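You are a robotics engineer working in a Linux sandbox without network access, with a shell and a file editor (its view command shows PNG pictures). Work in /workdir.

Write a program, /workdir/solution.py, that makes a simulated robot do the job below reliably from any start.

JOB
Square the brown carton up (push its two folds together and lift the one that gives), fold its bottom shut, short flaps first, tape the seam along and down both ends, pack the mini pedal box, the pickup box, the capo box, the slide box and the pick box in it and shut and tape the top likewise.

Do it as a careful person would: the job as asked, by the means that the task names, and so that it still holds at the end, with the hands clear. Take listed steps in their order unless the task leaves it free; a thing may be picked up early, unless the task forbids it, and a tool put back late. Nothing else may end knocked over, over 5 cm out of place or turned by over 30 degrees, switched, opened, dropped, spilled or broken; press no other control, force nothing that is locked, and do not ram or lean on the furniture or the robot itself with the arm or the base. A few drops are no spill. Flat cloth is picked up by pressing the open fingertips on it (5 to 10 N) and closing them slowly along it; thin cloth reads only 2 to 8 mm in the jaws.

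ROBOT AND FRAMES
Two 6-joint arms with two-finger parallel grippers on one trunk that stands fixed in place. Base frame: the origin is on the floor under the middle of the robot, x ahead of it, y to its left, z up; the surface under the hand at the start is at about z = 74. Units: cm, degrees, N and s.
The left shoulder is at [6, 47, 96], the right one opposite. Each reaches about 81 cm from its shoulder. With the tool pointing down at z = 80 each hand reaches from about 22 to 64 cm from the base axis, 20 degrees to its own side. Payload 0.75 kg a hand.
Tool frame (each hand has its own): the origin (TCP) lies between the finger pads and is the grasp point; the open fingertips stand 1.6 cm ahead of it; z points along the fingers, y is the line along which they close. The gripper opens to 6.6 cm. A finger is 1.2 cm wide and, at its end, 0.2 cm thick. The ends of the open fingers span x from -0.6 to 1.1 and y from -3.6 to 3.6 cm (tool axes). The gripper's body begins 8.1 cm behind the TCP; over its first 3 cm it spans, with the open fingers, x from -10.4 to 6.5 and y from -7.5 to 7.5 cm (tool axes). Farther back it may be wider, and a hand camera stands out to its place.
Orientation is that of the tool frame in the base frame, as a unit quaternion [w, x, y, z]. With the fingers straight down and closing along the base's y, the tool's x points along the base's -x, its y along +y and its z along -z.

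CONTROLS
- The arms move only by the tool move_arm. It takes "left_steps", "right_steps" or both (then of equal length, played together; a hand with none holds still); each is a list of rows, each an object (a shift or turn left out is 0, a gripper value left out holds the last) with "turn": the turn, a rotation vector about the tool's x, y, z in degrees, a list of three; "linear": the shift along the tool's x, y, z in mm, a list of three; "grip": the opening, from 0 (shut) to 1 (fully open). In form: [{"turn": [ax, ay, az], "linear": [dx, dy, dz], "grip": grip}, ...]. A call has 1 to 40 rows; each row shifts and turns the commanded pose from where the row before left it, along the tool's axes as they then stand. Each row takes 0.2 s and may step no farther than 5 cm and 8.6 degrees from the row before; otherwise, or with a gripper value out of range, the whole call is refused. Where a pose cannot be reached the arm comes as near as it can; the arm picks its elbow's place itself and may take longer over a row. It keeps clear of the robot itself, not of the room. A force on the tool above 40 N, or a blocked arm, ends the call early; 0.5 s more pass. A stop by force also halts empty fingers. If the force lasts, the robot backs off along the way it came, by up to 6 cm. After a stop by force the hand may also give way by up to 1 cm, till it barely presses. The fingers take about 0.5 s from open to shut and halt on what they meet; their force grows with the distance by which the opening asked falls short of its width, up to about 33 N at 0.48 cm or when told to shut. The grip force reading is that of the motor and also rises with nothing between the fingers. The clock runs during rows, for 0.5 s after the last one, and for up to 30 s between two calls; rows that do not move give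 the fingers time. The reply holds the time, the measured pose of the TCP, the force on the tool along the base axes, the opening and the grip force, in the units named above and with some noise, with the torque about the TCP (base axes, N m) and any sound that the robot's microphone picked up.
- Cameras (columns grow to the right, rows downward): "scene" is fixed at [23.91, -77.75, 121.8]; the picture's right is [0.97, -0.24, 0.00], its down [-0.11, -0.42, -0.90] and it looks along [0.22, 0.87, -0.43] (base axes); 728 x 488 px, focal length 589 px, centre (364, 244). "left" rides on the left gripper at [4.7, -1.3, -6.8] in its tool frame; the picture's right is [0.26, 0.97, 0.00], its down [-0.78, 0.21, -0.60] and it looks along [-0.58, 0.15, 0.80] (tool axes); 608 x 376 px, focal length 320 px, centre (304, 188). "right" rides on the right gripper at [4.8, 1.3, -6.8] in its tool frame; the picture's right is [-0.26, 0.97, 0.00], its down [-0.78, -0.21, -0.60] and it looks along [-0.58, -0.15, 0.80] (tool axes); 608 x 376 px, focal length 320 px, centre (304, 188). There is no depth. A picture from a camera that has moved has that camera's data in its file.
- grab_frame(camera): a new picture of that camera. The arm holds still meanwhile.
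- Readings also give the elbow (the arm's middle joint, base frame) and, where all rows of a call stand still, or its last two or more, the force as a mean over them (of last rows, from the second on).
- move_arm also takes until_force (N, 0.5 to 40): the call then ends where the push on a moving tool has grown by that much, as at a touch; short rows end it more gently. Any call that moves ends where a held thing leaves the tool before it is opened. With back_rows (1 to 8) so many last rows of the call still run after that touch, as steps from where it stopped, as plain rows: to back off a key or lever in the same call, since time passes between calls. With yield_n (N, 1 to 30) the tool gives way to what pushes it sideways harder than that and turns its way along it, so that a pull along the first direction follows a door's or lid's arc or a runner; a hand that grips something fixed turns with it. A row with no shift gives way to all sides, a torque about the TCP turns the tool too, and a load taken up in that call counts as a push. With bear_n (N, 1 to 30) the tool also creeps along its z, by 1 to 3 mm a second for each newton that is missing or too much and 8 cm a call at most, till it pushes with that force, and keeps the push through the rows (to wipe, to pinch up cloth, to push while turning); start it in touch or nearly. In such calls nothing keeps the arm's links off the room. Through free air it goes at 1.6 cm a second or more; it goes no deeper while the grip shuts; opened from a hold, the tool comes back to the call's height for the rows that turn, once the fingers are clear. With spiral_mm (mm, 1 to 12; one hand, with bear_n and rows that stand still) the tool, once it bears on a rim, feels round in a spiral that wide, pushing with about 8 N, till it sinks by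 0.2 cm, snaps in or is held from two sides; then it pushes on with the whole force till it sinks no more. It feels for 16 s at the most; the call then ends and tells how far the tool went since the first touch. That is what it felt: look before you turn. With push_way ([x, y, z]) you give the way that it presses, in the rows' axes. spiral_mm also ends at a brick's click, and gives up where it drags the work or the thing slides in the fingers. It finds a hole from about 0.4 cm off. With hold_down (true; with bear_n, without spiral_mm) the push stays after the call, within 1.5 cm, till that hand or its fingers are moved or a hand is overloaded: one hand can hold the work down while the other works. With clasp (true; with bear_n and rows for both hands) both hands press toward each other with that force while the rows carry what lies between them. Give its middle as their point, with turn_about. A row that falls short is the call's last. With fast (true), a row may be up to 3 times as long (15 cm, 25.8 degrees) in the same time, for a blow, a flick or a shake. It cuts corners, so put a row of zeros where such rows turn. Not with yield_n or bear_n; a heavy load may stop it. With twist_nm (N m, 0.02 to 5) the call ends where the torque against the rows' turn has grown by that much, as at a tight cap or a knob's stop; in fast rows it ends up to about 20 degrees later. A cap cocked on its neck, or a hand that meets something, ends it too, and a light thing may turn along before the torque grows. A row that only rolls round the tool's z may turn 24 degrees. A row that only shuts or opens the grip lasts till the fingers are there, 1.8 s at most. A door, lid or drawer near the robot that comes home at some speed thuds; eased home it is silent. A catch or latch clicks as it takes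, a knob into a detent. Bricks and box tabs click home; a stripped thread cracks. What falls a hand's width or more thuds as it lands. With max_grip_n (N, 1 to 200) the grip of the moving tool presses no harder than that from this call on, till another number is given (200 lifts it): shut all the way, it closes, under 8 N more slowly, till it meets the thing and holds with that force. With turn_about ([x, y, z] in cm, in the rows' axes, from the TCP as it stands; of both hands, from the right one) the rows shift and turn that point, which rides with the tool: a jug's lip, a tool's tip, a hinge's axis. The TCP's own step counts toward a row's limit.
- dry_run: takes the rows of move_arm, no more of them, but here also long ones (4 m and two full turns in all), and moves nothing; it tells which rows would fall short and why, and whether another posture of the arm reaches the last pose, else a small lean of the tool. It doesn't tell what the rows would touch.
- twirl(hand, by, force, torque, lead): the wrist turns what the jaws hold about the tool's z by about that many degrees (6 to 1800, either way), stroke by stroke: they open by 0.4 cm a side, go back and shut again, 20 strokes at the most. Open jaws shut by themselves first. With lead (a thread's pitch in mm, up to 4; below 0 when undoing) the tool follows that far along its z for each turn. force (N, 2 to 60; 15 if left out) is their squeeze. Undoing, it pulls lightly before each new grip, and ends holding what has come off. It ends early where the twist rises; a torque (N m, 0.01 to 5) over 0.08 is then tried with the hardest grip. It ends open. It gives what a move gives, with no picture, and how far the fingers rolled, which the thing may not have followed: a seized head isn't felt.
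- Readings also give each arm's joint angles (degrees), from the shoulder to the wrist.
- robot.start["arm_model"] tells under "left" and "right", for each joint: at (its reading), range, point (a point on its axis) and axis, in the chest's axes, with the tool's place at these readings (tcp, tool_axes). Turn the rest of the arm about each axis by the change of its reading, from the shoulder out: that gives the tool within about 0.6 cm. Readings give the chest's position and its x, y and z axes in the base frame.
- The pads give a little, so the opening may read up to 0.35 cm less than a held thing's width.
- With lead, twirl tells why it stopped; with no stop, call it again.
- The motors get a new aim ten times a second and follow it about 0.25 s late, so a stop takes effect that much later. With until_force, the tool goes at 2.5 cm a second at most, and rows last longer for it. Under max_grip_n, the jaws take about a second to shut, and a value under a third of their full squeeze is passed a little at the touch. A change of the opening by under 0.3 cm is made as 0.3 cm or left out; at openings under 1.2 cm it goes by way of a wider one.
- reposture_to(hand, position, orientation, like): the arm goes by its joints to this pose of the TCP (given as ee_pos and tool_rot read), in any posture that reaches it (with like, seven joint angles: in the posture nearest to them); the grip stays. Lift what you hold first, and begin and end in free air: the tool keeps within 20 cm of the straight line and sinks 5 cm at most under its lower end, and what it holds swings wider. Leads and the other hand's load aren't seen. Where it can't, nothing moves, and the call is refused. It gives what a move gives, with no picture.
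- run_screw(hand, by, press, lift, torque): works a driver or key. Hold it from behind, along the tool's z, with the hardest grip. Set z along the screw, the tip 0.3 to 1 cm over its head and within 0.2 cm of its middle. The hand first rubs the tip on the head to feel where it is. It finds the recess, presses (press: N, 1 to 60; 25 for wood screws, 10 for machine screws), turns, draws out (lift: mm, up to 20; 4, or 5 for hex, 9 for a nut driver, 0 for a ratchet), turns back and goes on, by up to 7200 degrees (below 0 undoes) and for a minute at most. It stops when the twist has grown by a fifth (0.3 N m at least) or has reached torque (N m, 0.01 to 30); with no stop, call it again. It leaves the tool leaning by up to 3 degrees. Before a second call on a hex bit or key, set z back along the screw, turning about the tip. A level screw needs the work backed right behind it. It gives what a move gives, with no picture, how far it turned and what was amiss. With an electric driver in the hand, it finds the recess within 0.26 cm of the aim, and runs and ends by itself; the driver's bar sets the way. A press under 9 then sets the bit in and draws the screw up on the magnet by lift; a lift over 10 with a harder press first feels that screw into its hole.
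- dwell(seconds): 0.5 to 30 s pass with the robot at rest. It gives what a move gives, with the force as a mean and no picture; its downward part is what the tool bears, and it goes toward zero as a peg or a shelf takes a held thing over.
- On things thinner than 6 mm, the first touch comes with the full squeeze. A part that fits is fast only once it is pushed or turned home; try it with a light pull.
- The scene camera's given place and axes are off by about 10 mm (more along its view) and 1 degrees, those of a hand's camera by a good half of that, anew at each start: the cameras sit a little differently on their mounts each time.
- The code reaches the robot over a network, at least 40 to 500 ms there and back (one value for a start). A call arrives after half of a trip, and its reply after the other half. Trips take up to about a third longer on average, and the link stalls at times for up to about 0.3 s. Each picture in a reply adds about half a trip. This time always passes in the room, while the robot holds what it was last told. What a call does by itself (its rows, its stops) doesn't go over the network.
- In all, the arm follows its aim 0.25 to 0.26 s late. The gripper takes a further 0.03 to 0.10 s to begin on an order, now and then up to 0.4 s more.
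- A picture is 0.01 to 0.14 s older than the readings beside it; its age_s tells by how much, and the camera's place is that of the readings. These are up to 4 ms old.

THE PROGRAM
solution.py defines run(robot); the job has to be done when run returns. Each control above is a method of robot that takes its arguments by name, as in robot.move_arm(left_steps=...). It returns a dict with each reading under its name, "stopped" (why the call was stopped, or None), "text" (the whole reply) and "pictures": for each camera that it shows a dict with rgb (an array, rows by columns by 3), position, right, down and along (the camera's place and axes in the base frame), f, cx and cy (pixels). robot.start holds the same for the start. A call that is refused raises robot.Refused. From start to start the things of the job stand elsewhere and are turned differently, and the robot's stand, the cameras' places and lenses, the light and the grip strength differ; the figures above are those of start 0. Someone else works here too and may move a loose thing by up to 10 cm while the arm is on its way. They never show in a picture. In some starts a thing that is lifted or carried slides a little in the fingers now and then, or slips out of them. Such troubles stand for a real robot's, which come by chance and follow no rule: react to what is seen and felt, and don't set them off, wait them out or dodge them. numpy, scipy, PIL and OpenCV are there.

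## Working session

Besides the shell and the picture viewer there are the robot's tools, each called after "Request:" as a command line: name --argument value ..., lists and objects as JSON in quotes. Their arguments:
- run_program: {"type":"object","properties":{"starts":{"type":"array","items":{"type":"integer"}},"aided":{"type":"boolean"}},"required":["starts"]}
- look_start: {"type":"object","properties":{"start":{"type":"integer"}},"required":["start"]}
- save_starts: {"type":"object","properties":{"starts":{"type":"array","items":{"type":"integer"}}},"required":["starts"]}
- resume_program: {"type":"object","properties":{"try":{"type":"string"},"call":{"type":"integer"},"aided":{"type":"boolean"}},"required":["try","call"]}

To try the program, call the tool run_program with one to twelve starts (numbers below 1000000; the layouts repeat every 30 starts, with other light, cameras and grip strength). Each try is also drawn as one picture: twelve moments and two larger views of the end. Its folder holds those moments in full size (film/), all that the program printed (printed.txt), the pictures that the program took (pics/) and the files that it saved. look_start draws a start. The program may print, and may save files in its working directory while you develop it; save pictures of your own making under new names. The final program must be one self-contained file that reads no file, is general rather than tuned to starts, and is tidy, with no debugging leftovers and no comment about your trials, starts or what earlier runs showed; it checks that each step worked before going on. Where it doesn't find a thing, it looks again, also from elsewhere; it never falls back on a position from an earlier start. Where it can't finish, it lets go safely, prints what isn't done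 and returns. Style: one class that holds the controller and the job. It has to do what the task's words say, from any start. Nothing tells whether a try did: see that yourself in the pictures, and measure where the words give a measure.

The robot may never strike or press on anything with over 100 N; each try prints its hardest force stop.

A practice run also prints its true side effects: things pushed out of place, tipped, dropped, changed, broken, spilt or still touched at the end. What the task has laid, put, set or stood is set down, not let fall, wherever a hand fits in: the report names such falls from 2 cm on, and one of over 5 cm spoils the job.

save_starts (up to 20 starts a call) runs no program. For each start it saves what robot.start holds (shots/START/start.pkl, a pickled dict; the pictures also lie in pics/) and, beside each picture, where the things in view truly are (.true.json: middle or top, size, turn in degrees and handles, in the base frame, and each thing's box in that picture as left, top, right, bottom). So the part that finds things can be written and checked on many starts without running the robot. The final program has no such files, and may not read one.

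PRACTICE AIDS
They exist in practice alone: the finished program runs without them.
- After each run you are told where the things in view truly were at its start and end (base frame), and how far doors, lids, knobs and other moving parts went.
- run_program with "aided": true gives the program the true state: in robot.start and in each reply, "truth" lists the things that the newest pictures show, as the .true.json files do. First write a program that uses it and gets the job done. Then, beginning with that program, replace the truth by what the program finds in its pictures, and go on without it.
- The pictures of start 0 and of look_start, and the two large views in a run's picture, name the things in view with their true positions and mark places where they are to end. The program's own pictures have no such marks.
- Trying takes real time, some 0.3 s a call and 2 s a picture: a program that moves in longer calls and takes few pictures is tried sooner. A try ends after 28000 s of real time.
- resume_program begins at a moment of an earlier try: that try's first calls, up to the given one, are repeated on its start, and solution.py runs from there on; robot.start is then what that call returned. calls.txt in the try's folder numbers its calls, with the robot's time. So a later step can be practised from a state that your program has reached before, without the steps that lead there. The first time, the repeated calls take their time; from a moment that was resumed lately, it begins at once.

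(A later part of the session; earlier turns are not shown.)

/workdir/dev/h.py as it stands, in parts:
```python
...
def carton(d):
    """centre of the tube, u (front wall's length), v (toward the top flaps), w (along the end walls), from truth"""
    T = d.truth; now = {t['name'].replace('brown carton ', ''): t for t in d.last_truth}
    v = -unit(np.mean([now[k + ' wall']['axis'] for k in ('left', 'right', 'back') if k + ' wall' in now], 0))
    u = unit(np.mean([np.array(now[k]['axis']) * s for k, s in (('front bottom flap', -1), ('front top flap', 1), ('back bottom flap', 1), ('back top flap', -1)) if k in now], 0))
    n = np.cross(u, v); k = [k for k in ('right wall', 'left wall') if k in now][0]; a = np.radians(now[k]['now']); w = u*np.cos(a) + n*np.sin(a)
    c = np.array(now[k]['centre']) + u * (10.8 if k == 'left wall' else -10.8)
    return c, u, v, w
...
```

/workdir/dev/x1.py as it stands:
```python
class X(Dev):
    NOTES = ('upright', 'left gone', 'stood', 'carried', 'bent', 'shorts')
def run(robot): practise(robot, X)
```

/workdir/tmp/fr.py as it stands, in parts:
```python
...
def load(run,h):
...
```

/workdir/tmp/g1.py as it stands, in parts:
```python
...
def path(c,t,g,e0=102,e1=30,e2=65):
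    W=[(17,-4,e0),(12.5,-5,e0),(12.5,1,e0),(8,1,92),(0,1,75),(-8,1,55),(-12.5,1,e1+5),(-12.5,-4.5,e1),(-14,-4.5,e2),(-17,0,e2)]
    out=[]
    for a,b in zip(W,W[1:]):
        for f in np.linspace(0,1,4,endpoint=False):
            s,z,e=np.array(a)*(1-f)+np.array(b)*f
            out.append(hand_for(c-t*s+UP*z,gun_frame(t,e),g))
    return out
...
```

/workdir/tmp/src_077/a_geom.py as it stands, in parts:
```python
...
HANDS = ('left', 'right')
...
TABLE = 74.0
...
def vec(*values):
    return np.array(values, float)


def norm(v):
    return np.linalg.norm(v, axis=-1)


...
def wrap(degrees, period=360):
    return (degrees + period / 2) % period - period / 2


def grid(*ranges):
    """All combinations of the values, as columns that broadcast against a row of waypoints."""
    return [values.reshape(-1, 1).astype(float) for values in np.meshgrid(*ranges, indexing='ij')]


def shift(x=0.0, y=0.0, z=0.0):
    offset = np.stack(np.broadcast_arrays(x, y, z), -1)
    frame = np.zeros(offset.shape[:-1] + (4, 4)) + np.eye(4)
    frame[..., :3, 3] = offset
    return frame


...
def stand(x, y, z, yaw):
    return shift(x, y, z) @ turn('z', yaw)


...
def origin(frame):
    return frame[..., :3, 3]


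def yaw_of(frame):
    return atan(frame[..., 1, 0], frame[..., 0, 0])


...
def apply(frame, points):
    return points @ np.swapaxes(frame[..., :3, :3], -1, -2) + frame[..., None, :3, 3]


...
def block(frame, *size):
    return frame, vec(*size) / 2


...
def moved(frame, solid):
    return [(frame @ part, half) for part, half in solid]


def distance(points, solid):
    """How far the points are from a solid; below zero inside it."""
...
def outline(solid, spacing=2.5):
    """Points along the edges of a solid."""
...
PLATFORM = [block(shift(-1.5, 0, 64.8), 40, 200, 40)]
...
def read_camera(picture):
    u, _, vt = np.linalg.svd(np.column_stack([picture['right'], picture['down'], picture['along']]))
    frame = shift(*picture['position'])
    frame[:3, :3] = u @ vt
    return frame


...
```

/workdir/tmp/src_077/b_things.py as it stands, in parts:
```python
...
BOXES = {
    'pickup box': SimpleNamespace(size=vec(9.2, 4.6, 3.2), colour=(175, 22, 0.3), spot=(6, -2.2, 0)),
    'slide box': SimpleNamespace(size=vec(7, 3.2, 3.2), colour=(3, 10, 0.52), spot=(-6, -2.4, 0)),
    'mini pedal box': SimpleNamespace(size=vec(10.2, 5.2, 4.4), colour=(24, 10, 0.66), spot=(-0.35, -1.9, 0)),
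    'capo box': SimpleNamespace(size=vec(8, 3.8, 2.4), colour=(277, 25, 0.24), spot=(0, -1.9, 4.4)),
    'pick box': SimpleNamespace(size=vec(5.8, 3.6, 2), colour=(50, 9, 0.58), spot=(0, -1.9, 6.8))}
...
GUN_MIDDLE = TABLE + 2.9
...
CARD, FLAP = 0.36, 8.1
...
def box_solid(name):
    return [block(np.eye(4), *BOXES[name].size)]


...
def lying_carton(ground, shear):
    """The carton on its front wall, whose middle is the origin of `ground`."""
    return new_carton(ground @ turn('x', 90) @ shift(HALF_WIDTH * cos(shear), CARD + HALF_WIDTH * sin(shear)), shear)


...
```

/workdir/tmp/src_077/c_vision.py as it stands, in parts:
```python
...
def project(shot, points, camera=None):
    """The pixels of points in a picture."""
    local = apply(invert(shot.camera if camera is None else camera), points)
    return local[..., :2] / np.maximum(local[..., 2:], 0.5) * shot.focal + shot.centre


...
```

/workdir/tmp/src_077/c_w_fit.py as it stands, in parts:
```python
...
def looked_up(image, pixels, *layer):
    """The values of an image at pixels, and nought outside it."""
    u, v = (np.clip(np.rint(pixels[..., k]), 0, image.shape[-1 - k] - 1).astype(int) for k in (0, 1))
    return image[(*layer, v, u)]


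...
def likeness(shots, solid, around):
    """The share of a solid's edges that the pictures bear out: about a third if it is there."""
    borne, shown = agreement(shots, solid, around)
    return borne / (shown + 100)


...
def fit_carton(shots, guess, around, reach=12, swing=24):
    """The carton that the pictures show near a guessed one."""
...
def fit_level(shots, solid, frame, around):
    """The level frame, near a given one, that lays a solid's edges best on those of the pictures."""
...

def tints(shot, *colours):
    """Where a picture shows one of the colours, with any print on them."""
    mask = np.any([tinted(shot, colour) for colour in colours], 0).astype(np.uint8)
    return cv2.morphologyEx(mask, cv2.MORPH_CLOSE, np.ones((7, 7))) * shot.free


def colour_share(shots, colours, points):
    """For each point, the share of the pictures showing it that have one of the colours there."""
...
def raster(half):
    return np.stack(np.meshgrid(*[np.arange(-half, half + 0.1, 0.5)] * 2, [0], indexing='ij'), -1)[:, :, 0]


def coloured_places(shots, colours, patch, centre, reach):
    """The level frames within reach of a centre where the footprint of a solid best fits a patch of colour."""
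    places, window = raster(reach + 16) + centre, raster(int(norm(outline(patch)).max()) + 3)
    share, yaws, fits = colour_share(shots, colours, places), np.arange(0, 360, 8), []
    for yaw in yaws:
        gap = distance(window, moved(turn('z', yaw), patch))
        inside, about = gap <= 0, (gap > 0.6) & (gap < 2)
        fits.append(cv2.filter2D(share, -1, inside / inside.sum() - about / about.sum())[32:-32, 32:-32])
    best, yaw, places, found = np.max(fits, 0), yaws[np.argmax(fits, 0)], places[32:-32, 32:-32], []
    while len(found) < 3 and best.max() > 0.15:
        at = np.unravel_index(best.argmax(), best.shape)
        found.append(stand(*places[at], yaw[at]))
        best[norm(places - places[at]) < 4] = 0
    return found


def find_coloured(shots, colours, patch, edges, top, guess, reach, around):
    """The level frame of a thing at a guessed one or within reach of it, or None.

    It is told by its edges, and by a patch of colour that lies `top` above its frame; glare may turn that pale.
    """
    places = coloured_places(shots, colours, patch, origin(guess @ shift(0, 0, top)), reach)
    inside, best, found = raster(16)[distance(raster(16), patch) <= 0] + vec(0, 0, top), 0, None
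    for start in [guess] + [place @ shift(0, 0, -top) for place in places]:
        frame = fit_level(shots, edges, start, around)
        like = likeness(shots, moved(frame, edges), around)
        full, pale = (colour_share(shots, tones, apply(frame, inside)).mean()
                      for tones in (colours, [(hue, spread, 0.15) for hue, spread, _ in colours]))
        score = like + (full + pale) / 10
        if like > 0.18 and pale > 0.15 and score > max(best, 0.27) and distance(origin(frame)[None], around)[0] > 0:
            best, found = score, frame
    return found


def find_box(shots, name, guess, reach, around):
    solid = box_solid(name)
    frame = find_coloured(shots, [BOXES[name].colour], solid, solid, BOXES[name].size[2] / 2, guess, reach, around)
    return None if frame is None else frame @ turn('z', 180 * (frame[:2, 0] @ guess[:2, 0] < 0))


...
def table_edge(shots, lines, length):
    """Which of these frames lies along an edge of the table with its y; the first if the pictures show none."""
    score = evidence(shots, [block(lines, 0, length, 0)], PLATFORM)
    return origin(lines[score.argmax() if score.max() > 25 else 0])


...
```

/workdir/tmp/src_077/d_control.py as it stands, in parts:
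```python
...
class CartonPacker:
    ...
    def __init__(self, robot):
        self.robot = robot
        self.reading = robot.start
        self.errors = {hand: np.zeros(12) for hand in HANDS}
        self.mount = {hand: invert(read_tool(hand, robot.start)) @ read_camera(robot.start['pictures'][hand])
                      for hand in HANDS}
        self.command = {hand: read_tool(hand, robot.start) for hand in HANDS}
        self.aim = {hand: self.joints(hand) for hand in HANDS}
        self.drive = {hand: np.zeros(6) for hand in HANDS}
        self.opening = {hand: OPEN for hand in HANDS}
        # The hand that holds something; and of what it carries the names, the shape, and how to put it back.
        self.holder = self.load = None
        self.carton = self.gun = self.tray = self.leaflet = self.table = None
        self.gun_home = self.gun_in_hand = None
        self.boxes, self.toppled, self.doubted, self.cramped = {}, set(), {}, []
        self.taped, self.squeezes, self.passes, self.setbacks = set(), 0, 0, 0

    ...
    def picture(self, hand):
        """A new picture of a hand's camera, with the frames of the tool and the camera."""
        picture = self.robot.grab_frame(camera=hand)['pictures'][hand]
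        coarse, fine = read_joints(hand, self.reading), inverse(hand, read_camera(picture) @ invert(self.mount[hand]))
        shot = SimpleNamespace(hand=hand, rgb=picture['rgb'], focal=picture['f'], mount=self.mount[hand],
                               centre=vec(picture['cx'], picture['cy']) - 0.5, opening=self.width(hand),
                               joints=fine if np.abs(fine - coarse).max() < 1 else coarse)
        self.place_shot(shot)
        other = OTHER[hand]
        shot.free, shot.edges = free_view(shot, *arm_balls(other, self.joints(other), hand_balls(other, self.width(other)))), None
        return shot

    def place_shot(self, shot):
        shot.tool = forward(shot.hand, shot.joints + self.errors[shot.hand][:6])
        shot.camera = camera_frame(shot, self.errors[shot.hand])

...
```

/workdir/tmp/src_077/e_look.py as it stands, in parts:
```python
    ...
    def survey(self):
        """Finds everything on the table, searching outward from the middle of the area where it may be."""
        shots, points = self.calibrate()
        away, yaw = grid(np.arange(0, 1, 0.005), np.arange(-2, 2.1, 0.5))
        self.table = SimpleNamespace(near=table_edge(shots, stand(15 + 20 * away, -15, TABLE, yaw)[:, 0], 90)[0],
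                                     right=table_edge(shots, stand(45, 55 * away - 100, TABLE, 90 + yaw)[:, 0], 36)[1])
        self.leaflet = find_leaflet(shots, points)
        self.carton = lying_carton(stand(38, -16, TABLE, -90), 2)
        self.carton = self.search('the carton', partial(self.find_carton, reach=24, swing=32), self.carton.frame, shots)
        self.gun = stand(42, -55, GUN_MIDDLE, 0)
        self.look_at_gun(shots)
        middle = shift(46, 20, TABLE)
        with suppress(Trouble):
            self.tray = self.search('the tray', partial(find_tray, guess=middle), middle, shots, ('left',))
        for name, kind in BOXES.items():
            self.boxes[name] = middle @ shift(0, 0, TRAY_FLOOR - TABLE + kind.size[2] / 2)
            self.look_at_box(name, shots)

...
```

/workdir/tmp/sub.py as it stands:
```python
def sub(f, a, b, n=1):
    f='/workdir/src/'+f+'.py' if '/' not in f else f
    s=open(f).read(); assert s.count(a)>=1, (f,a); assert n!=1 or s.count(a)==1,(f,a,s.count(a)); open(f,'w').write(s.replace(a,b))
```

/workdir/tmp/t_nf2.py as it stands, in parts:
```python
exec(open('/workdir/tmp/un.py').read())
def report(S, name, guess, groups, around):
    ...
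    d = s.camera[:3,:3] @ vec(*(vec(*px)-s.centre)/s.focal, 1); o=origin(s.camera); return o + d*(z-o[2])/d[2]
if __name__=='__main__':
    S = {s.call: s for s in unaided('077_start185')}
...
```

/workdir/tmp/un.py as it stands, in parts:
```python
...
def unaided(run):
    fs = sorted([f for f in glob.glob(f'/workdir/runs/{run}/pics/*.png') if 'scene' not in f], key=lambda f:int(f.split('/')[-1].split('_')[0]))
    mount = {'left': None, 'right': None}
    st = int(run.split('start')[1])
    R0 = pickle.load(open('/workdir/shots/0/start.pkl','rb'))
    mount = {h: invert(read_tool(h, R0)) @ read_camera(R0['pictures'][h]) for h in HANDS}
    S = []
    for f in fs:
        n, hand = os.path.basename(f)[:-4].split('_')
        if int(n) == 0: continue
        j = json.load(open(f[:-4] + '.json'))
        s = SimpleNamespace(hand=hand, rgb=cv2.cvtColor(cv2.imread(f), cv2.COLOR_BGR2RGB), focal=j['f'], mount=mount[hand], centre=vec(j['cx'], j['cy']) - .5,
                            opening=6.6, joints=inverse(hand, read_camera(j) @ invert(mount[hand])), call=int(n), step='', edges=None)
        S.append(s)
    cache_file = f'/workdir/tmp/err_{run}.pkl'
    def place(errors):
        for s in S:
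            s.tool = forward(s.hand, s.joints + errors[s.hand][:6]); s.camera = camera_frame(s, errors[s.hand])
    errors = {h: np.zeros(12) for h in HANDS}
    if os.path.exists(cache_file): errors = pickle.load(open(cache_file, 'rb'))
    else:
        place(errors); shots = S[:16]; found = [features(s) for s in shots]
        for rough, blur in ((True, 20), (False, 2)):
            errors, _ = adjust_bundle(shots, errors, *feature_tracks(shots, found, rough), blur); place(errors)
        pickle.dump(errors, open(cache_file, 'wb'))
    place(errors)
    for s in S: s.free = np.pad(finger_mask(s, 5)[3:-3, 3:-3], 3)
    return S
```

```bash
cd /workdir
sed -n 1,36p src/c_vision.py; sed -n 1,6p src/b_things.py; grep -n "RED\b" src/*.py | head; sed -n '/^def taped_cells/,$p' src/c_w_fit.py; grep -n "\.rgb" src/*.py; ls runs | wc -l; ls shots | wc -l; nproc
```

```text
# ---------------------------------------------------------------- calibration

# The joint angles (left, right) from which the hand cameras survey the table.
SURVEY = [((-28, -10, 91, -2, 97, -13), (52, 6, 77, 5, 98, 37)),
          ((20, -14, 132, -45, 74, 97), (68, 4, 116, -48, 35, 10)),
          ((-25, -38, 145, -86, 33, -56), (17, 9, 95, 68, 54, 62)),
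          ((7, 44, 78, -60, 106, -24), (47, 40, 48, 5, 90, -59)),
          ((-36, 40, 59, -40, 82, 18), (-11, 34, 77, 48, 102, -46)),
          ((-41, 28, 62, -21, 73, -2), (-53, 2, 155, 66, 95, 2)),
          ((-73, 46, 54, 56, 102, 15), (-23, -46, 145, 48, 69, -117)),
          ((-58, 18, 60, -6, 100, -27), (13, -21, 102, -2, 103, -1))]
# How far off a hand's joint readings and its camera's mount may be, and a single picture beyond that.
ERROR_SPREAD = vec(1, 1.5, 1.5, 2.5, 2.5, 2.5, 0.6, 0.6, 0.6, 0.5, 0.5, 0.5)
PICTURE_SPREAD = vec(0.04, 0.04, 0.04, 0.08, 0.08, 0.08)
# Planes, with their extents, that lie about as the table's top and the leaflet's face do.
PLANES = [(shift(15, -70, TABLE + 3), (65, 120)), (shift(55, -65, TABLE - 4) @ turn('y', -55), (45, 90))]
FINGER_CORNERS = np.array([(x, y, z) for xs, ys, z in [((-0.35, 0.85), (0, 0.2), 1.6), ((-1.7, 1.7), (0, 1.8), -1.5),
                                                       ((-3, 2.6), (0, 2.6), -4.2)] for x in xs for y in ys])


def camera_frame(shot, errors):
    """Where the camera of a picture was, given the errors of its arm's readings and of its mount."""
    return forward(shot.hand, shot.joints + errors[:6]) @ shot.mount @ step_frame(errors[6:])


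def project(shot, points, camera=None):
    """The pixels of points in a picture."""
    local = apply(invert(shot.camera if camera is None else camera), points)
    return local[..., :2] / np.maximum(local[..., 2:], 0.5) * shot.focal + shot.centre


def rays(shot, pixels):
    return unit(np.c_[(pixels - shot.centre) / shot.focal, np.ones(len(pixels))]) @ shot.camera[:3, :3].T



# ---------------------------------------------------------------- the things

# Each box's size, its colour, and its spot in the carton: along, across and above the floor.
# Those at the ends go in first, since the hand reaches the ends only over an empty middle.
BOXES = {
src/b_things.py:30:GUN_RED, RED = GUN_HANDLE + [block(stand(3.4, 0.9, 0, yaw), 6.8, 3, 1) for yaw in (0, 45, 90, 135)], (2, 13, 0.25)
src/c_w_fit.py:265:    return find_coloured(shots, [RED], GUN_RED, GUN_EDGES, 2, guess, reach, around)
src/h_tape.py:6:        self.confirm('the tape gun', self.gun, shows_colour([self.picture('right')], RED, moved(self.gun, GUN_HANDLE)[0]))
def taped_cells(shots, carton):
    """For places up one end, along the seam and down the other end: 1 if taped, -1 if bare, 0 if not seen."""
    end = HALF_LENGTH + CARD
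    places = carton.frame @ join(shift(end, 0, TOP - vec(3.2, 1.3)) @ turn('y', 90), shift(np.arange(10, -11, -2.0), 0, TOP),
                                 shift(-end, 0, TOP - vec(1.3, 3.2)) @ turn('y', -90))
    along, across = grid((-0.3, 0, 0.3), (-4.2, -3.6, -1.3, -0.8, 0.8, 1.3, 3.6, 4.2))
    points, strip = apply(places, np.c_[along, across, 0 * along]), np.abs(across[:, 0]) < 2
    warmer, weight = np.zeros((2, len(places)))
    for shot in shots:
        light, pixels = np.log(cv2.blur(shot.rgb, (3, 3)).astype(np.float32) + 5), project(shot, points)
        warmth = looked_up(light[..., 0] - light[..., 2], pixels)
        facing = (unit(origin(shot.camera) - origin(places)) * places[:, :3, 2]).sum(1)
        seen = looked_up(shot.free, pixels).all(1) * np.maximum(facing - 0.2, 0)
        warmer, weight = warmer + seen * (np.median(warmth[:, strip], 1) - np.median(warmth[:, ~strip], 1)), weight + seen
    return np.sign(warmer - 0.2 * weight)
src/c_vision.py:39:    hue, saturation, value = np.moveaxis(cv2.cvtColor(shot.rgb, cv2.COLOR_RGB2HSV_FULL), -1, 0)
src/c_vision.py:45:    mask = np.ones(shot.rgb.shape[:2], np.uint8)
src/c_vision.py:70:    grey, free = cv2.cvtColor(shot.rgb, cv2.COLOR_RGB2GRAY), finger_mask(shot, 10)
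src/c_w_fit.py:12:    light, (v, u) = np.log(shot.rgb.astype(np.float32) + 15), np.mgrid[-6:7, -6:7]
src/c_w_fit.py:30:    return changed(shot, rgb=cv2.resize(shot.rgb, None, fx=0.5, fy=0.5, interpolation=cv2.INTER_AREA), edges=None,
src/c_w_fit.py:315:        light, pixels = np.log(cv2.blur(shot.rgb, (3, 3)).astype(np.float32) + 5), project(shot, points)
160
56
2
```

```bash
cd /workdir && cat > tmp/wb.py <<'E'
exec(open('/workdir/tmp/ld.py').read())
import os
out=[]
for d in sorted(glob.glob('/workdir/runs/0[67]*_start*')):
    run=os.path.basename(d)
    if int(run[:3])<65: continue
    fs = sorted([f for f in glob.glob(d+'/pics/*.png') if 'scene' not in f and '/000_' not in f], key=lambda f:int(f.split('/')[-1].split('_')[0]))
    if len(fs)<100 or int(os.path.basename(fs[0])[:3])!=2: continue
    for hand in HANDS:
        F=[f for f in fs if hand in f]
        vals={'carton':[], 'all':[]}
        for f in F[:8]:
            j=json.load(open(f[:-4]+'.json')); rgb=cv2.imread(f)[...,::-1].astype(float)
            s=SimpleNamespace(camera=read_camera(j),focal=j['f'],centre=vec(j['cx'],j['cy']))
            x,y=grid(np.arange(30,46,.5),np.arange(-26,-6,.5)); px=np.rint(project(s,np.c_[x,y,x*0+TABLE+1])).astype(int)
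            ok=(px[:,0]>0)&(px[:,0]<607)&(px[:,1]>0)&(px[:,1]<375); px=px[ok]; c=rgb[px[:,1],px[:,0]]
            c=c[(c.max(1)>90)&(c.max(1)<250)]; vals['carton'].append(c)
            c=rgb[::4,::4].reshape(-1,3); vals['all'].append(c[(c.max(1)>90)&(c.max(1)<250)])
        ref={k:np.median(np.log((np.vstack(v)+1)/(np.vstack(v)[:,1:2]+1)),0) for k,v in vals.items()}
        # close-ups of boxes: a saturated patch between the fingers
        patches=[]
        for f in F[20:]:
            p=cv2.imread(f)[55:105,280:315,::-1].reshape(-1,3).astype(np.float32)
            m=np.median(p,0); share=(np.abs(p-m).max(1)<25).mean()
            patches.append((int(os.path.basename(f).split('_')[0]),m,share))
        out.append((run,hand,ref,patches))
pickle.dump(out,open('/workdir/tmp/wb.pkl','wb'))
for k in ('carton','all'):
    A=np.array([o[2][k] for o in out]); print(k,len(A),'mean',A.mean(0),'sd',A.std(0),'min',A.min(0),'max',A.max(0))
A=np.array([o[2]['carton']-o[2]['all'] for o in out]); print('diff',A.mean(0),A.std(0))
for o in sorted(out,key=lambda o:o[2]['carton'][0])[:8]+sorted(out,key=lambda o:o[2]['carton'][0])[-6:]: print(o[0],o[1],o[2]['carton'],o[2]['all'])
E
time python3 tmp/wb.py
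```

```text
carton 112 mean [ 0.18  0.   -0.34] sd [0.05 0.   0.05] min [-0.11  0.   -0.49] max [ 0.34  0.   -0.22]
all 112 mean [ 0.18  0.   -0.3 ] sd [0.05 0.   0.05] min [-0.12  0.   -0.44] max [ 0.32  0.   -0.19]
diff [ 0.    0.   -0.04] [0.01 0.   0.02]
077_start185 right [-0.11  0.   -0.23] [-0.12  0.   -0.19]
076_start171 left [ 0.11  0.   -0.23] [ 0.11  0.   -0.19]
075_start116 left [ 0.12  0.   -0.3 ] [ 0.11  0.   -0.25]
076_start165 left [ 0.12  0.   -0.24] [ 0.12  0.   -0.21]
076_start162 left [ 0.12  0.   -0.22] [ 0.13  0.   -0.2 ]
077_start204 left [ 0.12  0.   -0.33] [ 0.12  0.   -0.3 ]
077_start182 left [ 0.12  0.   -0.25] [ 0.12  0.   -0.22]
071_start97 left [ 0.13  0.   -0.32] [ 0.12  0.   -0.27]
071_start94 left [ 0.25  0.   -0.37] [ 0.25  0.   -0.34]
076_start150 right [ 0.25  0.   -0.42] [ 0.25  0.   -0.38]
067_start81 right [ 0.25  0.   -0.39] [ 0.25  0.   -0.32]
077_start191 right [ 0.27  0.   -0.43] [ 0.28  0.   -0.41]
077_start193 right [ 0.28  0.   -0.37] [ 0.27  0.   -0.31]
077_start198 right [ 0.34  0.   -0.49] [ 0.32  0.   -0.44]
real	0m52.752s
user	0m43.693s
sys	0m2.211s
```

```bash
cd /workdir && cat > tmp/wb2.py <<'E'
exec(open('/workdir/tmp/ld.py').read())
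out=pickle.load(open('/workdir/tmp/wb.pkl','rb'))
def hsv(c): return cv2.cvtColor(np.float32(c).reshape(1,1,3),cv2.COLOR_RGB2HSV)[0,0]
res={n:[] for n in BOXES}
for run,hand,ref,patches in out:
    g=np.exp(vec(.18,0,-.34)-ref['carton'])
    for n,m,share in patches:
        if n<240 or share<.55 or m.max()<50: continue
        a,b=hsv(m),hsv(m*g)
        name=min(BOXES,key=lambda k:abs(wrap(b[0]-BOXES[k].colour[0]))); col=BOXES[name].colour
        if b[1]<max(col[2],.35)+.05 or (name in('mini pedal box','pick box') and b[1]<.7): continue
        res[name].append((wrap(a[0]-col[0]),wrap(b[0]-col[0]),a[1],b[1],run,hand,n))
for k,v in res.items():
    A=np.array([x[:4] for x in v]); print(k,BOXES[k].colour,len(v))
    print('  raw hue pct',np.percentile(A[:,0],[0,1,5,50,95,99,100]),' sat',np.percentile(A[:,2],[1,50]))
    print('  bal hue pct',np.percentile(A[:,1],[0,1,5,50,95,99,100]),' sat',np.percentile(A[:,3],[1,50]))
    print('  ',[(x[4][9:],x[5][0],x[6],round(x[0]),round(x[1])) for x in v if x[4] in('077_start185','077_start198') and x[5]=='right'][:8])
E
python3 tmp/wb2.py
```

```text
pickup box (175, 22, 0.3) 152
  raw hue pct [-18.33  -9.01  -5.08   1.51   7.18  12.61  13.08]  sat [0.41 0.59]
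  bal hue pct [-10.57  -8.03  -3.55   2.79   5.81   6.47   7.92]  sat [0.43 0.59]
   [('185', 'r', 315, 13, 5), ('185', 'r', 331, 13, 5), ('185', 'r', 337, 12, 3), ('198', 'r', 271, -11, 5), ('198', 'r', 278, -18, 5)]
slide box (3, 10, 0.52) 195
  raw hue pct [-9.49 -3.82 -1.    1.25  4.9   9.14 10.41]  sat [0.51 0.7 ]
  bal hue pct [-2.45 -2.11 -1.11  1.31  4.33  8.71 10.48]  sat [0.59 0.68]
   [('185', 'r', 379, -9, -2), ('185', 'r', 648, -4, 2), ('185', 'r', 656, -1, 2), ('198', 'r', 302, 1, -1), ('198', 'r', 486, 3, 2)]
mini pedal box (24, 10, 0.66) 164
  raw hue pct [-6.31 -5.7  -4.21  2.82  7.48  8.22 16.51]  sat [0.69 0.82]
  bal hue pct [-5.37 -4.95 -3.81  3.06  6.57  7.24  8.67]  sat [0.71 0.82]
   [('185', 'r', 403, 17, 5), ('185', 'r', 409, 7, -2), ('198', 'r', 318, -2, 1)]
capo box (277, 25, 0.24) 135
  raw hue pct [-35.91 -31.17 -11.08  -2.     8.2   14.65  24.13]  sat [0.39 0.48]
  bal hue pct [-13.4  -12.5  -11.56  -4.58   7.09  13.7   19.  ]  sat [0.4  0.49]
   [('185', 'r', 437, -31, -9), ('185', 'r', 449, -31, -8), ('185', 'r', 455, -36, -12), ('198', 'r', 351, 24, -7)]
pick box (50, 9, 0.58) 88
  raw hue pct [-14.27 -14.14  -9.94  -2.24   2.3    5.76  16.47]  sat [0.69 0.8 ]
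  bal hue pct [-11.38  -9.34  -7.21  -1.12   1.4    2.64   4.82]  sat [0.71 0.79]
   [('185', 'r', 542, 16, -4), ('198', 'r', 402, -6, 2), ('198', 'r', 408, -14, -7)]
```

```bash
cd /workdir && cat tmp/sub.py; grep -n "^def distance" -A14 src/*.py | cut -d- -f3-; grep -n "^def ground_of" -A8 src/*.py | cut -d- -f3-;  grep -n "^def lying_carton" -A10 src/*.py | cut -d- -f3-; sed -n 18,45p src/b_things.py; grep -n "place_shot\|def picture\|def calibrate\|def survey" -r dev/mock.py dev/harness.py dev/x1.py
```

```text
def sub(f, a, b, n=1):
    f='/workdir/src/'+f+'.py' if '/' not in f else f
    s=open(f).read(); assert s.count(a)>=1, (f,a); assert n!=1 or s.count(a)==1,(f,a,s.count(a)); open(f,'w').write(s.replace(a,b))
src/a_geom.py:164:def distance(points, solid):
    """How far the points are from a solid; below zero inside it."""
    nearest = np.full(points.shape[:-1], 99.0)
    for frame, half in solid:
        out = np.abs(apply(invert(frame), points)) - half
        x, y, z = out[..., 0], out[..., 1], out[..., 2]
        gap = np.sqrt(np.maximum(x, 0) ** 2 + np.maximum(y, 0) ** 2 + np.maximum(z, 0) ** 2)
        nearest = np.minimum(nearest, gap + np.minimum(np.maximum(np.maximum(x, y), z), 0))
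    return nearest


def outline(solid, spacing=2.5):
    """Points along the edges of a solid."""
    points = []
    for frame, half in solid:
src/b_things.py:85:def ground_of(carton):
    return carton.frame @ invert(lying_carton(np.eye(4), carton.shear).frame)


def wall_frame(carton, k):
    """The middle of a wall, with y pointing inward."""
    across = shift(HALF_LENGTH) @ turn('z', carton.shear) if k % 2 else shift(
        -HALF_WIDTH * cos(carton.shear), -HALF_WIDTH * sin(carton.shear))
    return carton.frame @ turn('z', 180 * (k // 2)) @ across @ shift(0, -CARD / 2)
src/b_things.py:80:def lying_carton(ground, shear):
    """The carton on its front wall, whose middle is the origin of `ground`."""
    return new_carton(ground @ turn('x', 90) @ shift(HALF_WIDTH * cos(shear), CARD + HALF_WIDTH * sin(shear)), shear)


def ground_of(carton):
    return carton.frame @ invert(lying_carton(np.eye(4), carton.shear).frame)


def wall_frame(carton, k):
    """The middle of a wall, with y pointing inward."""
LEAFLET = [block(SHEET @ shift(0, 0, -4), 31.4, 43, 8), block(shift(13, 0, 5), 12, 43, 10)]
LEAFLET_EDGES = [block(SHEET, 30.4, 42, 0)]

# The tape gun lies on its side: x runs from the handle to the roller, and the roll is on the side of y.
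GUN_MIDDLE = TABLE + 2.9
GUN_HANDLE = [block(shift(-9, -1.6, 0), 12.8, 2.2, 3.2)]
GUN_HEAD = [block(stand(3.4, 0.9, 0, yaw), 10.6, 4.4, 5.8) for yaw in (0, 45, 90, 135)] + [
    block(shift(11.5, -3.8, 0), 7.2, 4.8, 5.8)]
ROLLER, ROLLER_RADIUS = shift(14, -5.05, 0), 1.2
# What the pictures show of it: the edges of the handle, the roll, its hub and the roller; and where it is red.
GUN_EDGES = ([block(shift(-9.05, -1.65, 0), 12.7, 2.1, 3)] + ring(shift(3.4, 0.9, 2.4), 5.4, 28)
             + ring(shift(3.4, 0.9, 2.4), 3.8, 20) + ring(ROLLER @ shift(0, 0, 2.5), ROLLER_RADIUS, 8))
GUN_RED, RED = GUN_HANDLE + [block(stand(3.4, 0.9, 0, yaw), 6.8, 3, 1) for yaw in (0, 45, 90, 135)], (2, 13, 0.25)
# Lifted by its handle, the gun turns in the fingers till the handle meets the hand.
GUN_DROOP = 56
# At this opening the gun is prying the fingers apart, and more push would only twist it.
PRIED = 2.305

# The carton's frame lies in the middle of its tube, with x along the long walls and z toward the
# upper flaps. The walls count counterclockwise from the long one on the side of -y.
CARD, FLAP = 0.36, 8.1
HALF_LENGTH, HALF_WIDTH = 11.0, 8.0
WALL_WIDTH, HINGE_HEIGHT = (2 * HALF_LENGTH, 2 * HALF_WIDTH) * 2, (5.05, 4.7) * 2
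TOP = HINGE_HEIGHT[0] + CARD / 2
ON_FLAPS, ON_BOTTOM = TABLE + HINGE_HEIGHT[0] + FLAP, TABLE + TOP
# From this shear on, the walls no longer lie locked on each other.
AJAR = 8
# The x, y and yaw that are best for taping, for tipping over and for packing.
dev/mock.py:22:    def picture(s, hand): return SimpleNamespace(camera=s.tool(hand) @ s.mount[hand])
dev/harness.py:27:    def picture(s, hand):
dev/harness.py:61:    def survey(s):
```

```bash
cd /workdir && python3 - <<'E'
exec(open('tmp/sub.py').read())
sub('b_things', """CARD, FLAP = 0.36, 8.1
""", """CARD, FLAP = 0.36, 8.1
""")
sub('b_things', """# From this shear on,""", """# The red, green and blue of the card in a picture that has no colour cast.
CARD_TINT = vec(1.2, 1, 0.71)
# From this shear on,""")
sub('c_vision', """    hue, saturation, value = np.moveaxis(cv2.cvtColor(shot.rgb, cv2.COLOR_RGB2HSV_FULL), -1, 0)
    return (np.abs(wrap(hue * (360 / 256) - colour[0])) < colour[1]) & (saturation > 255 * colour[2]) & (value > 40)
""", """    hue, saturation, value = np.moveaxis(cv2.cvtColor(np.float32(shot.rgb * shot.gains), cv2.COLOR_RGB2HSV), -1, 0)
    return (np.abs(wrap(hue - colour[0])) < colour[1]) & (saturation > colour[2]) & (value > 40)
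""")
sub('c_w_fit', """def tints(shot, *colours):""", '''def white_balance(shots, points):
    """The gains that undo a camera's colour cast, from its pictures of points on the card."""
    seen = [CARD_TINT]
    for shot in shots:
        pixels = project(shot, points)
        rgb = looked_up(np.moveaxis(shot.rgb, -1, 0), pixels[looked_up(shot.free, pixels) > 0], slice(None)).T
        rgb = rgb[(rgb.min(1) > 30) & (rgb.max(1) < 250)]
        seen.append(rgb / rgb[:, 1:2])
    return CARD_TINT / np.median(np.vstack(seen), 0)


def tints(shot, *colours):''')
sub('c_w_fit', '''def coloured_places(shots, colours, patch, centre, reach):
    """The level frames within reach of a centre where the footprint of a solid best fits a patch of colour."""
    places, window = raster(reach + 16) + centre, raster(int(norm(outline(patch)).max()) + 3)
    share, yaws, fits = colour_share(shots, colours, places), np.arange(0, 360, 8), []
''', '''def coloured_places(shots, colours, patch, top, centre, reach, around):
    """The free level frames within reach of a centre where a solid's footprint best fits a patch of colour above them."""
    places, window = raster(reach + 16) + centre, raster(int(norm(outline(patch)).max()) + 3)
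    share, yaws, fits = colour_share(shots, colours, places + vec(0, 0, top)), np.arange(0, 360, 8), []
''')
sub('c_w_fit', '''places[32:-32, 32:-32], []
''', '''places[32:-32, 32:-32], []
    best[distance(places, around) <= 0] = 0
''')
sub('c_w_fit', '''    places = coloured_places(shots, colours, patch, origin(guess @ shift(0, 0, top)), reach)
''', '')
sub('c_w_fit', '''    for start in [guess] + [place @ shift(0, 0, -top) for place in places]:''',
 '''    for start in [guess] + coloured_places(shots, colours, patch, top, origin(guess), reach, around):''')
sub('d_control', '''        self.errors = {hand: np.zeros(12) for hand in HANDS}
''', '''        self.errors = {hand: np.zeros(12) for hand in HANDS}
        self.gains = {hand: np.ones(3) for hand in HANDS}
''')
sub('d_control', '''        self.place_shot(shot)
''', '''        self.correct(shot)
''')
sub('d_control', '''    def place_shot(self, shot):
''', '''    def correct(self, shot):
        """Applies to a picture what is known of the errors of its arm and its camera."""
        shot.gains = self.gains[shot.hand]
''')
sub('e_look', '''                self.place_shot(shot)
        return shots, points
''', '''                self.correct(shot)
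        return shots, points

    def balance_colours(self, shots):
        """Finds each camera's colour cast from its pictures of the flat carton."""
        card = raster(8) + origin(self.carton.frame)
        self.gains = {hand: white_balance([shot for shot in shots if shot.hand == hand], card) for hand in HANDS}
        for shot in shots:
            self.correct(shot)
''')
sub('e_look', '''        self.gun = stand(42, -55, GUN_MIDDLE, 0)
''', '''        self.balance_colours(shots)
        self.gun = stand(42, -55, GUN_MIDDLE, 0)
''')
sub('/workdir/tmp/un.py', "step='', edges=None)", "step='', edges=None, gains=np.ones(3))")
E
grep -rn "place_shot" src dev/mock.py dev/harness.py dev/x1.py; cat > tmp/t_nf3.py <<'E'
exec(open('/workdir/tmp/t_nf2.py').read().split("if __name__")[0])
def balanced(run):
    L=unaided(run); first=L[:16]
    c=fit_carton(first, lying_carton(stand(38,-16,TABLE,-90),2), [], 24, 32)
    g={h:white_balance([s for s in first if s.hand==h], raster(8)+origin(c.frame)) for h in HANDS}
    print(run, origin(c.frame), g)
    for s in L: s.gains=g[s.hand]
    return {s.call:s for s in L}
if __name__=='__main__':
    S=balanced('077_start185')
    best=stand(36.1,-27.8,80.4,103)
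    report(S,'capo box',best,[[461],[463],[461,463],[482],[484],[503],[505],[507]],[])
    report(S,'pick box',shift(0,0,2.2)@best,[[548],[551],[548,551],[569],[590],[592]],[])
    S=balanced('077_start182')
    around=[block(shift(21.3-10,0,TABLE),21,300,6)]
    for calls in ([323],[323,325],[323,325,327],[346],[346,348],[346,348,350],[369]):
        f=find_box([S[c] for c in calls],'slide box',stand(30,-.5,75.6,0),55,around); print(calls, None if f is None else (origin(f),yaw_of(f)))
    S=balanced('077_start198')
E
python3 tmp/t_nf3.py
```

```text
077_start185 [41.2  -9.9  74.64] {'left': array([0.97, 1.  , 1.03]), 'right': array([1.34, 1.  , 0.9 ])}
capo box [461] [ 36.17 -27.67  80.4 ] 104 like 0.26 full 0.05 pale 0.29 hsv [210.97   0.36   0.98] [117.61 344.81]
capo box [463] [ 36.38 -27.74  80.4 ] 103 like 0.22 full 0.40 pale 0.58 hsv [217.41   0.37   0.82] [100.39 360.03]
capo box [461, 463] [ 36.29 -27.7   80.4 ] 104 like 0.25 full 0.22 pale 0.45 hsv [216.46   0.37   0.82] [203.64 704.04]
capo box [482] [ 36.03 -27.87  80.4 ] 103 like 0.26 full 0.92 pale 0.92 hsv [245.51   0.53   0.71] [118.43 355.  ]
capo box [484] [ 36.2 -27.7  80.4] 102 like 0.22 full 0.57 pale 0.77 hsv [223.06   0.4    0.8 ] [ 87.9  308.58]
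capo box [503] [ 36.   -27.82  80.4 ] 103 like 0.27 full 0.89 pale 0.89 hsv [244.47   0.51   0.71] [123.52 357.91]
capo box [505] [ 36.18 -27.74  80.4 ] 103 like 0.30 full 0.85 pale 0.86 hsv [242.73   0.48   0.67] [123.11 307.93]
capo box [507] [ 36.61 -29.54  80.4 ] 103 like 0.11 full 0.41 pale 0.56 hsv [292.31   0.31   0.53] [ 49.65 368.51]
pick box [548] [ 35.93 -27.79  82.6 ] 102 like 0.29 full 0.04 pale 1.00 hsv [91.46  0.37  0.89] [109.65 275.68]
pick box [551] [ 36.  -27.9  82.6] 101 like 0.23 full 1.00 pale 1.00 hsv [76.67  0.58  0.8 ] [ 86.49 281.59]
pick box [548, 551] [ 35.94 -27.84  82.6 ] 102 like 0.28 full 0.51 pale 1.00 hsv [77.05  0.58  0.8 ] [183.06 556.8 ]
pick box [569] [ 35.75 -27.91  82.6 ] 102 like 0.28 full 0.97 pale 1.00 hsv [78.05  0.58  0.86] [105.9  283.08]
pick box [590] [ 35.73 -27.9   82.6 ] 102 like 0.26 full 1.00 pale 1.00 hsv [72.54  0.69  0.77] [ 99.16 285.08]
pick box [592] [ 35.86 -27.82  82.6 ] 102 like 0.26 full 1.00 pale 1.00 hsv [72.54  0.69  0.76] [ 87.61 239.66]
077_start182 [ 40.47 -21.7   74.75] {'left': array([1.06, 1.  , 0.91]), 'right': array([0.99, 1.  , 0.95])}
[323] (array([28.86, -9.35, 75.6 ]), np.float64(0.5000000000000148))
[323, 325] None
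[323, 325, 327] (array([28.83, -9.29, 75.6 ]), np.float64(3.440000000000002))
[346] None
[346, 348] None
[346, 348, 350] None
[369] None
077_start198 [ 30.22 -37.74  74.7 ] {'left': array([0.98, 1.  , 1.04]), 'right': array([0.86, 1.  , 1.16])}
```

```bash
cd /workdir && cat > tmp/t_nf4.py <<'E'
exec(open('/workdir/tmp/t_nf3.py').read().split("if __name__=='__main__':\n    S=balanced")[0])
S=balanced('077_start182')
first=list(S.values())[:16]
away, yaw = grid(np.arange(0, 1, 0.005), np.arange(-2, 2.1, 0.5))
near=table_edge(first, stand(15 + 20 * away, -15, TABLE, yaw)[:, 0], 90)[0]; print('near',near)
around=[block(shift(near-10,0,TABLE),21,300,6)]+PLATFORM
name='slide box'; solid=box_solid(name); h=1.6; guess=stand(30,-.5,75.6,0)
inside=raster(16)[distance(raster(16), solid) <= 0] + vec(0, 0, h)
for calls in ([323],[323,325],[346],[346,348],[346,348,350],[369]):
    shots=[S[c] for c in calls]; print(calls)
    for start in coloured_places(shots, [BOXES[name].colour], solid, h, origin(guess), 55, around)+[stand(28.8,-9.3,75.6,3)]:
        frame = fit_level(shots, solid, start, around)
        like = likeness(shots, moved(frame, solid), around)
        full, pale = (colour_share(shots, tones, apply(frame, inside)).mean() for tones in ([BOXES[name].colour], [(3,10,.15)]))
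        print('   ', origin(start), round(yaw_of(start)), '->', origin(frame), round(yaw_of(frame)), 'like %.2f full %.2f pale %.2f'%(like,full,pale))
E
python3 tmp/t_nf4.py
```

```text
077_start182 [ 40.47 -21.7   74.75] {'left': array([1.06, 1.  , 0.91]), 'right': array([0.99, 1.  , 0.95])}
near 21.5
[323]
    [29.  -7.5 75.6] -16 -> [28.86 -9.35 75.6 ] 1 like 0.29 full 0.09 pale 0.56
    [32.5 -9.5 75.6] 120 -> [ 30.96 -10.34  75.6 ] 109 like 0.09 full 0.20 pale 0.53
    [28.8 -9.3 75.6] 3 -> [28.83 -9.32 75.6 ] 3 like 0.30 full 0.14 pale 0.61
[323, 325]
    [ 22.5 -18.5  75.6] -176 -> [ 21.69 -16.87  75.6 ] 180 like 0.11 full 0.52 pale 0.52
    [30.  -7.5 75.6] -24 -> [28.85 -8.88 75.6 ] -7 like 0.19 full 0.14 pale 0.34
    [ 22.5 -13.   75.6] -176 -> [ 21.8  -13.56  75.6 ] 177 like 0.10 full 0.57 pale 0.57
    [28.8 -9.3 75.6] 3 -> [28.83 -9.29 75.6 ] 3 like 0.35 full 0.08 pale 0.32
[346]
    [29.5 -8.  75.6] 136 -> [28.54 -7.41 75.6 ] 148 like 0.08 full 0.67 pale 0.80
    [25.5 -9.  75.6] -104 -> [26.97 -7.62 75.6 ] -90 like 0.13 full 0.48 pale 0.66
    [ 33.  -10.   75.6] 144 -> [ 34.96 -11.04  75.6 ] 155 like 0.05 full 0.08 pale 0.08
    [28.8 -9.3 75.6] 3 -> [28.8  -9.37 75.6 ] 3 like 0.33 full 0.61 pale 0.88
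[346, 348]
    [30.  -7.5 75.6] 136 -> [30.52 -6.28 75.6 ] 132 like 0.06 full 0.30 pale 0.31
    [22.5 17.5 75.6] 0 -> [21.86 19.33 75.6 ] 2 like 0.04 full 0.22 pale 0.22
    [26.5 -9.5 75.6] -104 -> [ 27.12 -11.36  75.6 ] -87 like 0.17 full 0.14 pale 0.23
    [28.8 -9.3 75.6] 3 -> [28.83 -9.32 75.6 ] 3 like 0.35 full 0.33 pale 0.48
[346, 348, 350]
    [46.5 53.5 75.6] 72 -> [45.9  54.05 75.6 ] 67 like 0.05 full 0.93 pale 0.93
    [29.5 44.5 75.6] 176 -> [28.08 43.66 75.6 ] -179 like 0.11 full 0.72 pale 0.72
    [31.  54.5 75.6] 72 -> [29.16 53.72 75.6 ] 82 like 0.07 full 0.55 pale 0.55
    [28.8 -9.3 75.6] 3 -> [28.83 -9.32 75.6 ] 3 like 0.37 full 0.52 pale 0.62
[369]
    [29.  -7.5 75.6] -24 -> [28.85 -8.84 75.6 ] -10 like 0.13 full 0.35 pale 0.69
    [32.5 -9.5 75.6] 120 -> [31.28 -8.98 75.6 ] 126 like 0.06 full 0.33 pale 0.52
    [22.5 11.  75.6] 0 -> [20.5   9.14 75.6 ] 0 like 0.05 full 0.09 pale 0.10
    [28.8 -9.3 75.6] 3 -> [28.81 -9.32 75.6 ] 3 like 0.28 full 0.21 pale 0.61
```

```bash
cd /workdir && cat dev/harness.py | sed -n 1,75p; cat dev/truth.py; ls runs | grep 075
```

```text
# ---------------------------------------------------------------- practice only: harness (truth is only logged)
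import os, pickle, glob, json, time, traceback
np.set_printoptions(precision=1, suppress=True, linewidth=200)
START = int(os.getcwd().split('start')[-1]) if 'start' in os.getcwd() else 0
def log(*a): print(*a, file=open('log.txt', 'a'))
def short(aim):
    for k, v in (('square', 'square'), ('stand the', 'stand'), ('turn the', 'turn'), ('raise the', 'tow'), ('put the', 'home')):
        if aim.startswith(k): return v
    w = aim.split(); two = '2' * ('top' in w)
    return w[-2] if w[0] == 'pack' else 'tape' + two if w[0] == 'tape' else w[2] + two

class Spy:
    def __init__(s, robot): s.robot = robot; s.start = robot.start; s.Refused = robot.Refused; s.n = 0; s.truth = []; s.heard = []; s.log = []; s.time = 0; s.moves = []
    def __getattr__(s, name):
        def call(**k):
            o = getattr(s.robot, name)(**k); s.n += 1; s.time = o.get('time_s', s.time)
            if name != 'grab_frame': s.moves.append((s.n, name, k, {a: b for a, b in o.items() if a not in ('pictures', 'truth')}))
            if name == 'grab_frame': s.truth.append(o.get('truth'))
            s.heard += [l[7:] for l in o.get('text', '').split('\n') if l.startswith('heard')]
            if o.get('stopped'): log('  STOP', s.n, o['stopped'][:150])
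            return o
        return call

class Dev(CartonPacker):
    NOTES = (); step = 'survey'; UNTIL = None; marks = ''
    def picture(s, hand):
        shot = super().picture(hand); shot.call = s.robot.n; shot.truth = s.robot.truth[-1]; shot.step = s.step
        shot.state = {k: getattr(s, k, None) for k in ('carton', 'gun', 'gun_in_hand', 'tray', 'leaflet')}; shot.state['boxes'] = dict(s.boxes)
        shot.state['q'] = {h: s.joints(h) for h in HANDS}; shot.state['width'] = {h: s.width(h) for h in HANDS}; shot.state['load'] = s.load and s.load.solid
        s.robot.log.append(changed(shot, rgb=None, free=None)); s.kept.append((s.robot.log[-1], shot)) if s.step == 'survey' else None
        return shot
    def latest(s, n=4): return merge_truth(s.robot.truth[-(n if s.step != 'survey' else 40):])
    def off(s, a, b, period=360): return '(%.1f,%.1f,%.1f,%.0f)' % (*(origin(a) - origin(b)), wrap(yaw_of(a) - yaw_of(b), period))
    def note(s, *a):
        n, T = s.robot.n, s.latest(); heard, s.robot.heard = s.robot.heard, []; heard = ' '.join(h[:34] for h in heard)
        if a[0] == 'carton':
            c = true_carton(T, a[1]); return log(n, s.step, 'see', carton_text(a[1]), 'like %.2f' % likeness(a[2], carton_solid(a[1]), s.around('carton', *s.packed)), 'TRUE', c and carton_text(c), heard)
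        if a[0] == 'check':
            c = true_carton(s.latest(2), s.carton); return log(n, s.step, 'check', *[np.round(x).astype(int) for x in a[1:]], c and s.off(s.carton.frame, c.frame), heard)
        if a[0] == 'gun': return log(n, s.step, 'gun', pose_text(s.gun), 'red tape gun' in T and s.off(s.gun, true_frame(T['red tape gun'])), heard)
        if a[0] in ('box', 'close'):
            f = s.boxes[a[1]] if a[0] == 'box' else a[2]
            return log(n, s.step, a[0], a[1], f is not None and pose_text(f), a[1] in T and (s.off(f, true_frame(T[a[1]]), 180) if f is not None else 'T' + pose_text(true_frame(T[a[1]]))), a[1] in T and 't%d' % T[a[1]]['tilt'], heard)
        if a[0] == 'grip':
            g = invert(s.gun_in_hand); t = 'red tape gun' in T and s.true_grip(T['red tape gun'])
            return log(n, s.step, 'grip', *[f'{origin(x)} phi{atan(x[0, 2], -x[2, 2]):.1f}' for x in (g, t) if x is not False], s.width('right'), heard)
        if a[0] == 'cells': print(' ', s.step, a[1])
        c = None
        if s.NOTES == 'all' or a[0] in s.NOTES:
            s.robot.grab_frame(camera='scene'); T = s.latest(1); c = true_carton(T, s.carton)
            if 'red tape gun' in T and s.load and 'gun' in s.load.names and c is not None:
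                g = s.true_grip(T['red tape gun']); R = invert(c.frame) @ s.tool('right') @ invert(g) @ ROLLER
                a = a + ('roller', origin(R) - vec(0, 0, TOP), 'e%.0f phi%.0f' % (atan(-R[2, 0], R[0, 0]), atan(g[0, 2], -g[2, 2])))
        err = [(origin(s.tool(h)) - origin(s.aimed(h))).round(1).tolist() for h in HANDS]
        log(n, s.step, *[np.round(np.array(x) * 1.0, 2).tolist() if not isinstance(x, str) else x for x in a], 'e', *err, 'F', *[[round(x) for x in s.reading[h + '_wrist_force']] for h in HANDS], carton_text(c) if c else '', heard)
    def true_grip(s, t):
        tool = s.tool('right'); c = vec(*t['centre']); w = tool[:3, :3].T @ (c - t['handles'][0])
        gy = vec(0, np.sign(w[1]), 0); gx = unit(w * vec(1, 0, 1)); G = shift(*c); G[:3, :3] = tool[:3, :3] @ np.c_[gx, gy, np.cross(gx, gy)]
        return invert(G) @ tool
    def survey(s):
        if s.step != 'survey': return
        s.kept = []; super().survey(); T = s.latest()
        for a, b in s.kept: a.camera, a.tool = b.camera, b.tool
        s.kept = None
        log('table', s.table, 'leaflet', s.leaflet is not None and pose_text(s.leaflet), 'carton leaflet' in T and pose_text(true_leaflet(T['carton leaflet'])),
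            'tray', s.tray is not None and pose_text(s.tray), 'blue order tray' in T and pose_text(true_tray(T['blue order tray'])))
    def withdraw(s): log(s.robot.n, s.step, 'WITHDRAW', traceback.format_exc().strip().split('\n')[-1][:150]); super().withdraw()
    def attempt(s, aim, *rest):
        name = short(aim)
        if getattr(s, 'skip_to', None) not in (None, name): return
        if s.step == s.UNTIL: raise Trouble('enough')
        if getattr(s, 'skip_to', None) is None:
            s.wait(.5); d = {k: v for k, v in s.__dict__.items() if k != 'robot'}; d['reading'] = {k: v for k, v in s.reading.items() if k not in ('pictures', 'truth')}
            pickle.dump({**d, 'call': s.robot.n, 'skip_to': name}, open(f'ck_{name}.pkl', 'wb')); s.marks += f' {name}:{s.robot.n}'

# ---------------------------------------------------------------- practice only: truth -> state
WALLS = ('front', 'right', 'back', 'left')

def merge_truth(lists):
    return {t['name'].replace('brown carton ', ''): t for l in lists for t in (l or [])}

def half_turned(c):
    return changed(c, frame=c.frame @ turn('z', 180), upper=c.upper[2:] + c.upper[:2], lower=c.lower[2:] + c.lower[:2])

def over_turned(c):
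    sw = lambda a: [a[2], a[1], a[0], a[3]]
    return changed(c, frame=c.frame @ turn('x', 180), shear=180 - c.shear, upper=sw(c.lower), lower=sw(c.upper))

def true_carton(T, like=None):
    sh = [T[k]['now'] for k in ('right wall', 'left wall') if k in T] + [180 - T[k]['now'] for k in ('back wall',) if k in T]
    shear = np.mean(sh) if sh else (like.shear if like else 2)
    c = new_carton(np.eye(4), shear, *[[T.get(f'{w} {e} flap', {}).get('now', np.nan) for w in WALLS] for e in ('bottom', 'top')])
    A, B = [], []
    for k, w in enumerate(WALLS):
        n = w + ' wall' if k else 'brown carton'
        if n in T: A.append(origin(wall_frame(c, k))); B.append(T[n]['centre'])
        for lower, e in ((False, 'bottom'), (True, 'top')):
            n = f'{w} {e} flap'
            if n in T:
                F = flap_frame(c, k, T[n]['now'], lower); A += [origin(F @ shift(0, 0, FLAP / 2)), origin(F)]; B += [T[n]['centre'], T[n]['pivot']]
    if len(A) < 4: return None
    A, B = np.array(A), np.array(B); R = Rotation.align_vectors(B - B.mean(0), A - A.mean(0))[0].as_matrix()
    c.frame = np.eye(4); c.frame[:3, :3] = R; c.frame[:3, 3] = B.mean(0) - R @ A.mean(0)
    c.miss = np.abs(apply(c.frame, A) - B).max()
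    if like is not None:
        c = max((c, half_turned(c), over_turned(c), half_turned(over_turned(c))), key=lambda x: np.trace(x.frame[:3, :3].T @ like.frame[:3, :3]))
    for k in range(4):
        if np.isnan(c.upper[k]): c.upper[k] = like.upper[k] if like else 0
        if np.isnan(c.lower[k]): c.lower[k] = like.lower[k] if like else 0
    return c

def true_frame(t): return stand(*t['centre'], t['yaw'])
def true_tray(t): return stand(*t['centre'][:2], TABLE, t['yaw'] + 90 * (t['size'][0] < t['size'][1]))
def true_leaflet(t): return stand(*t['centre'][:2], TABLE, wrap(t['yaw'] + 90, 180)) @ shift(-t['size'][1] / 2)
def pose_text(f): return f'({f[0,3]:.1f},{f[1,3]:.1f},{f[2,3]:.1f},{yaw_of(f):.0f})'
def carton_text(c):
    return f'{pose_text(c.frame)} up{c.frame[2,2]:.2f} sh{c.shear:.0f} U{[round(a) for a in c.upper]} L{[round(a) for a in c.lower]}'
075_start114
075_start115
075_start116
075_start117
075_start118
075_start119
075_start124
075_start130
075_start132
075_start133
075_start136
075_start143
```

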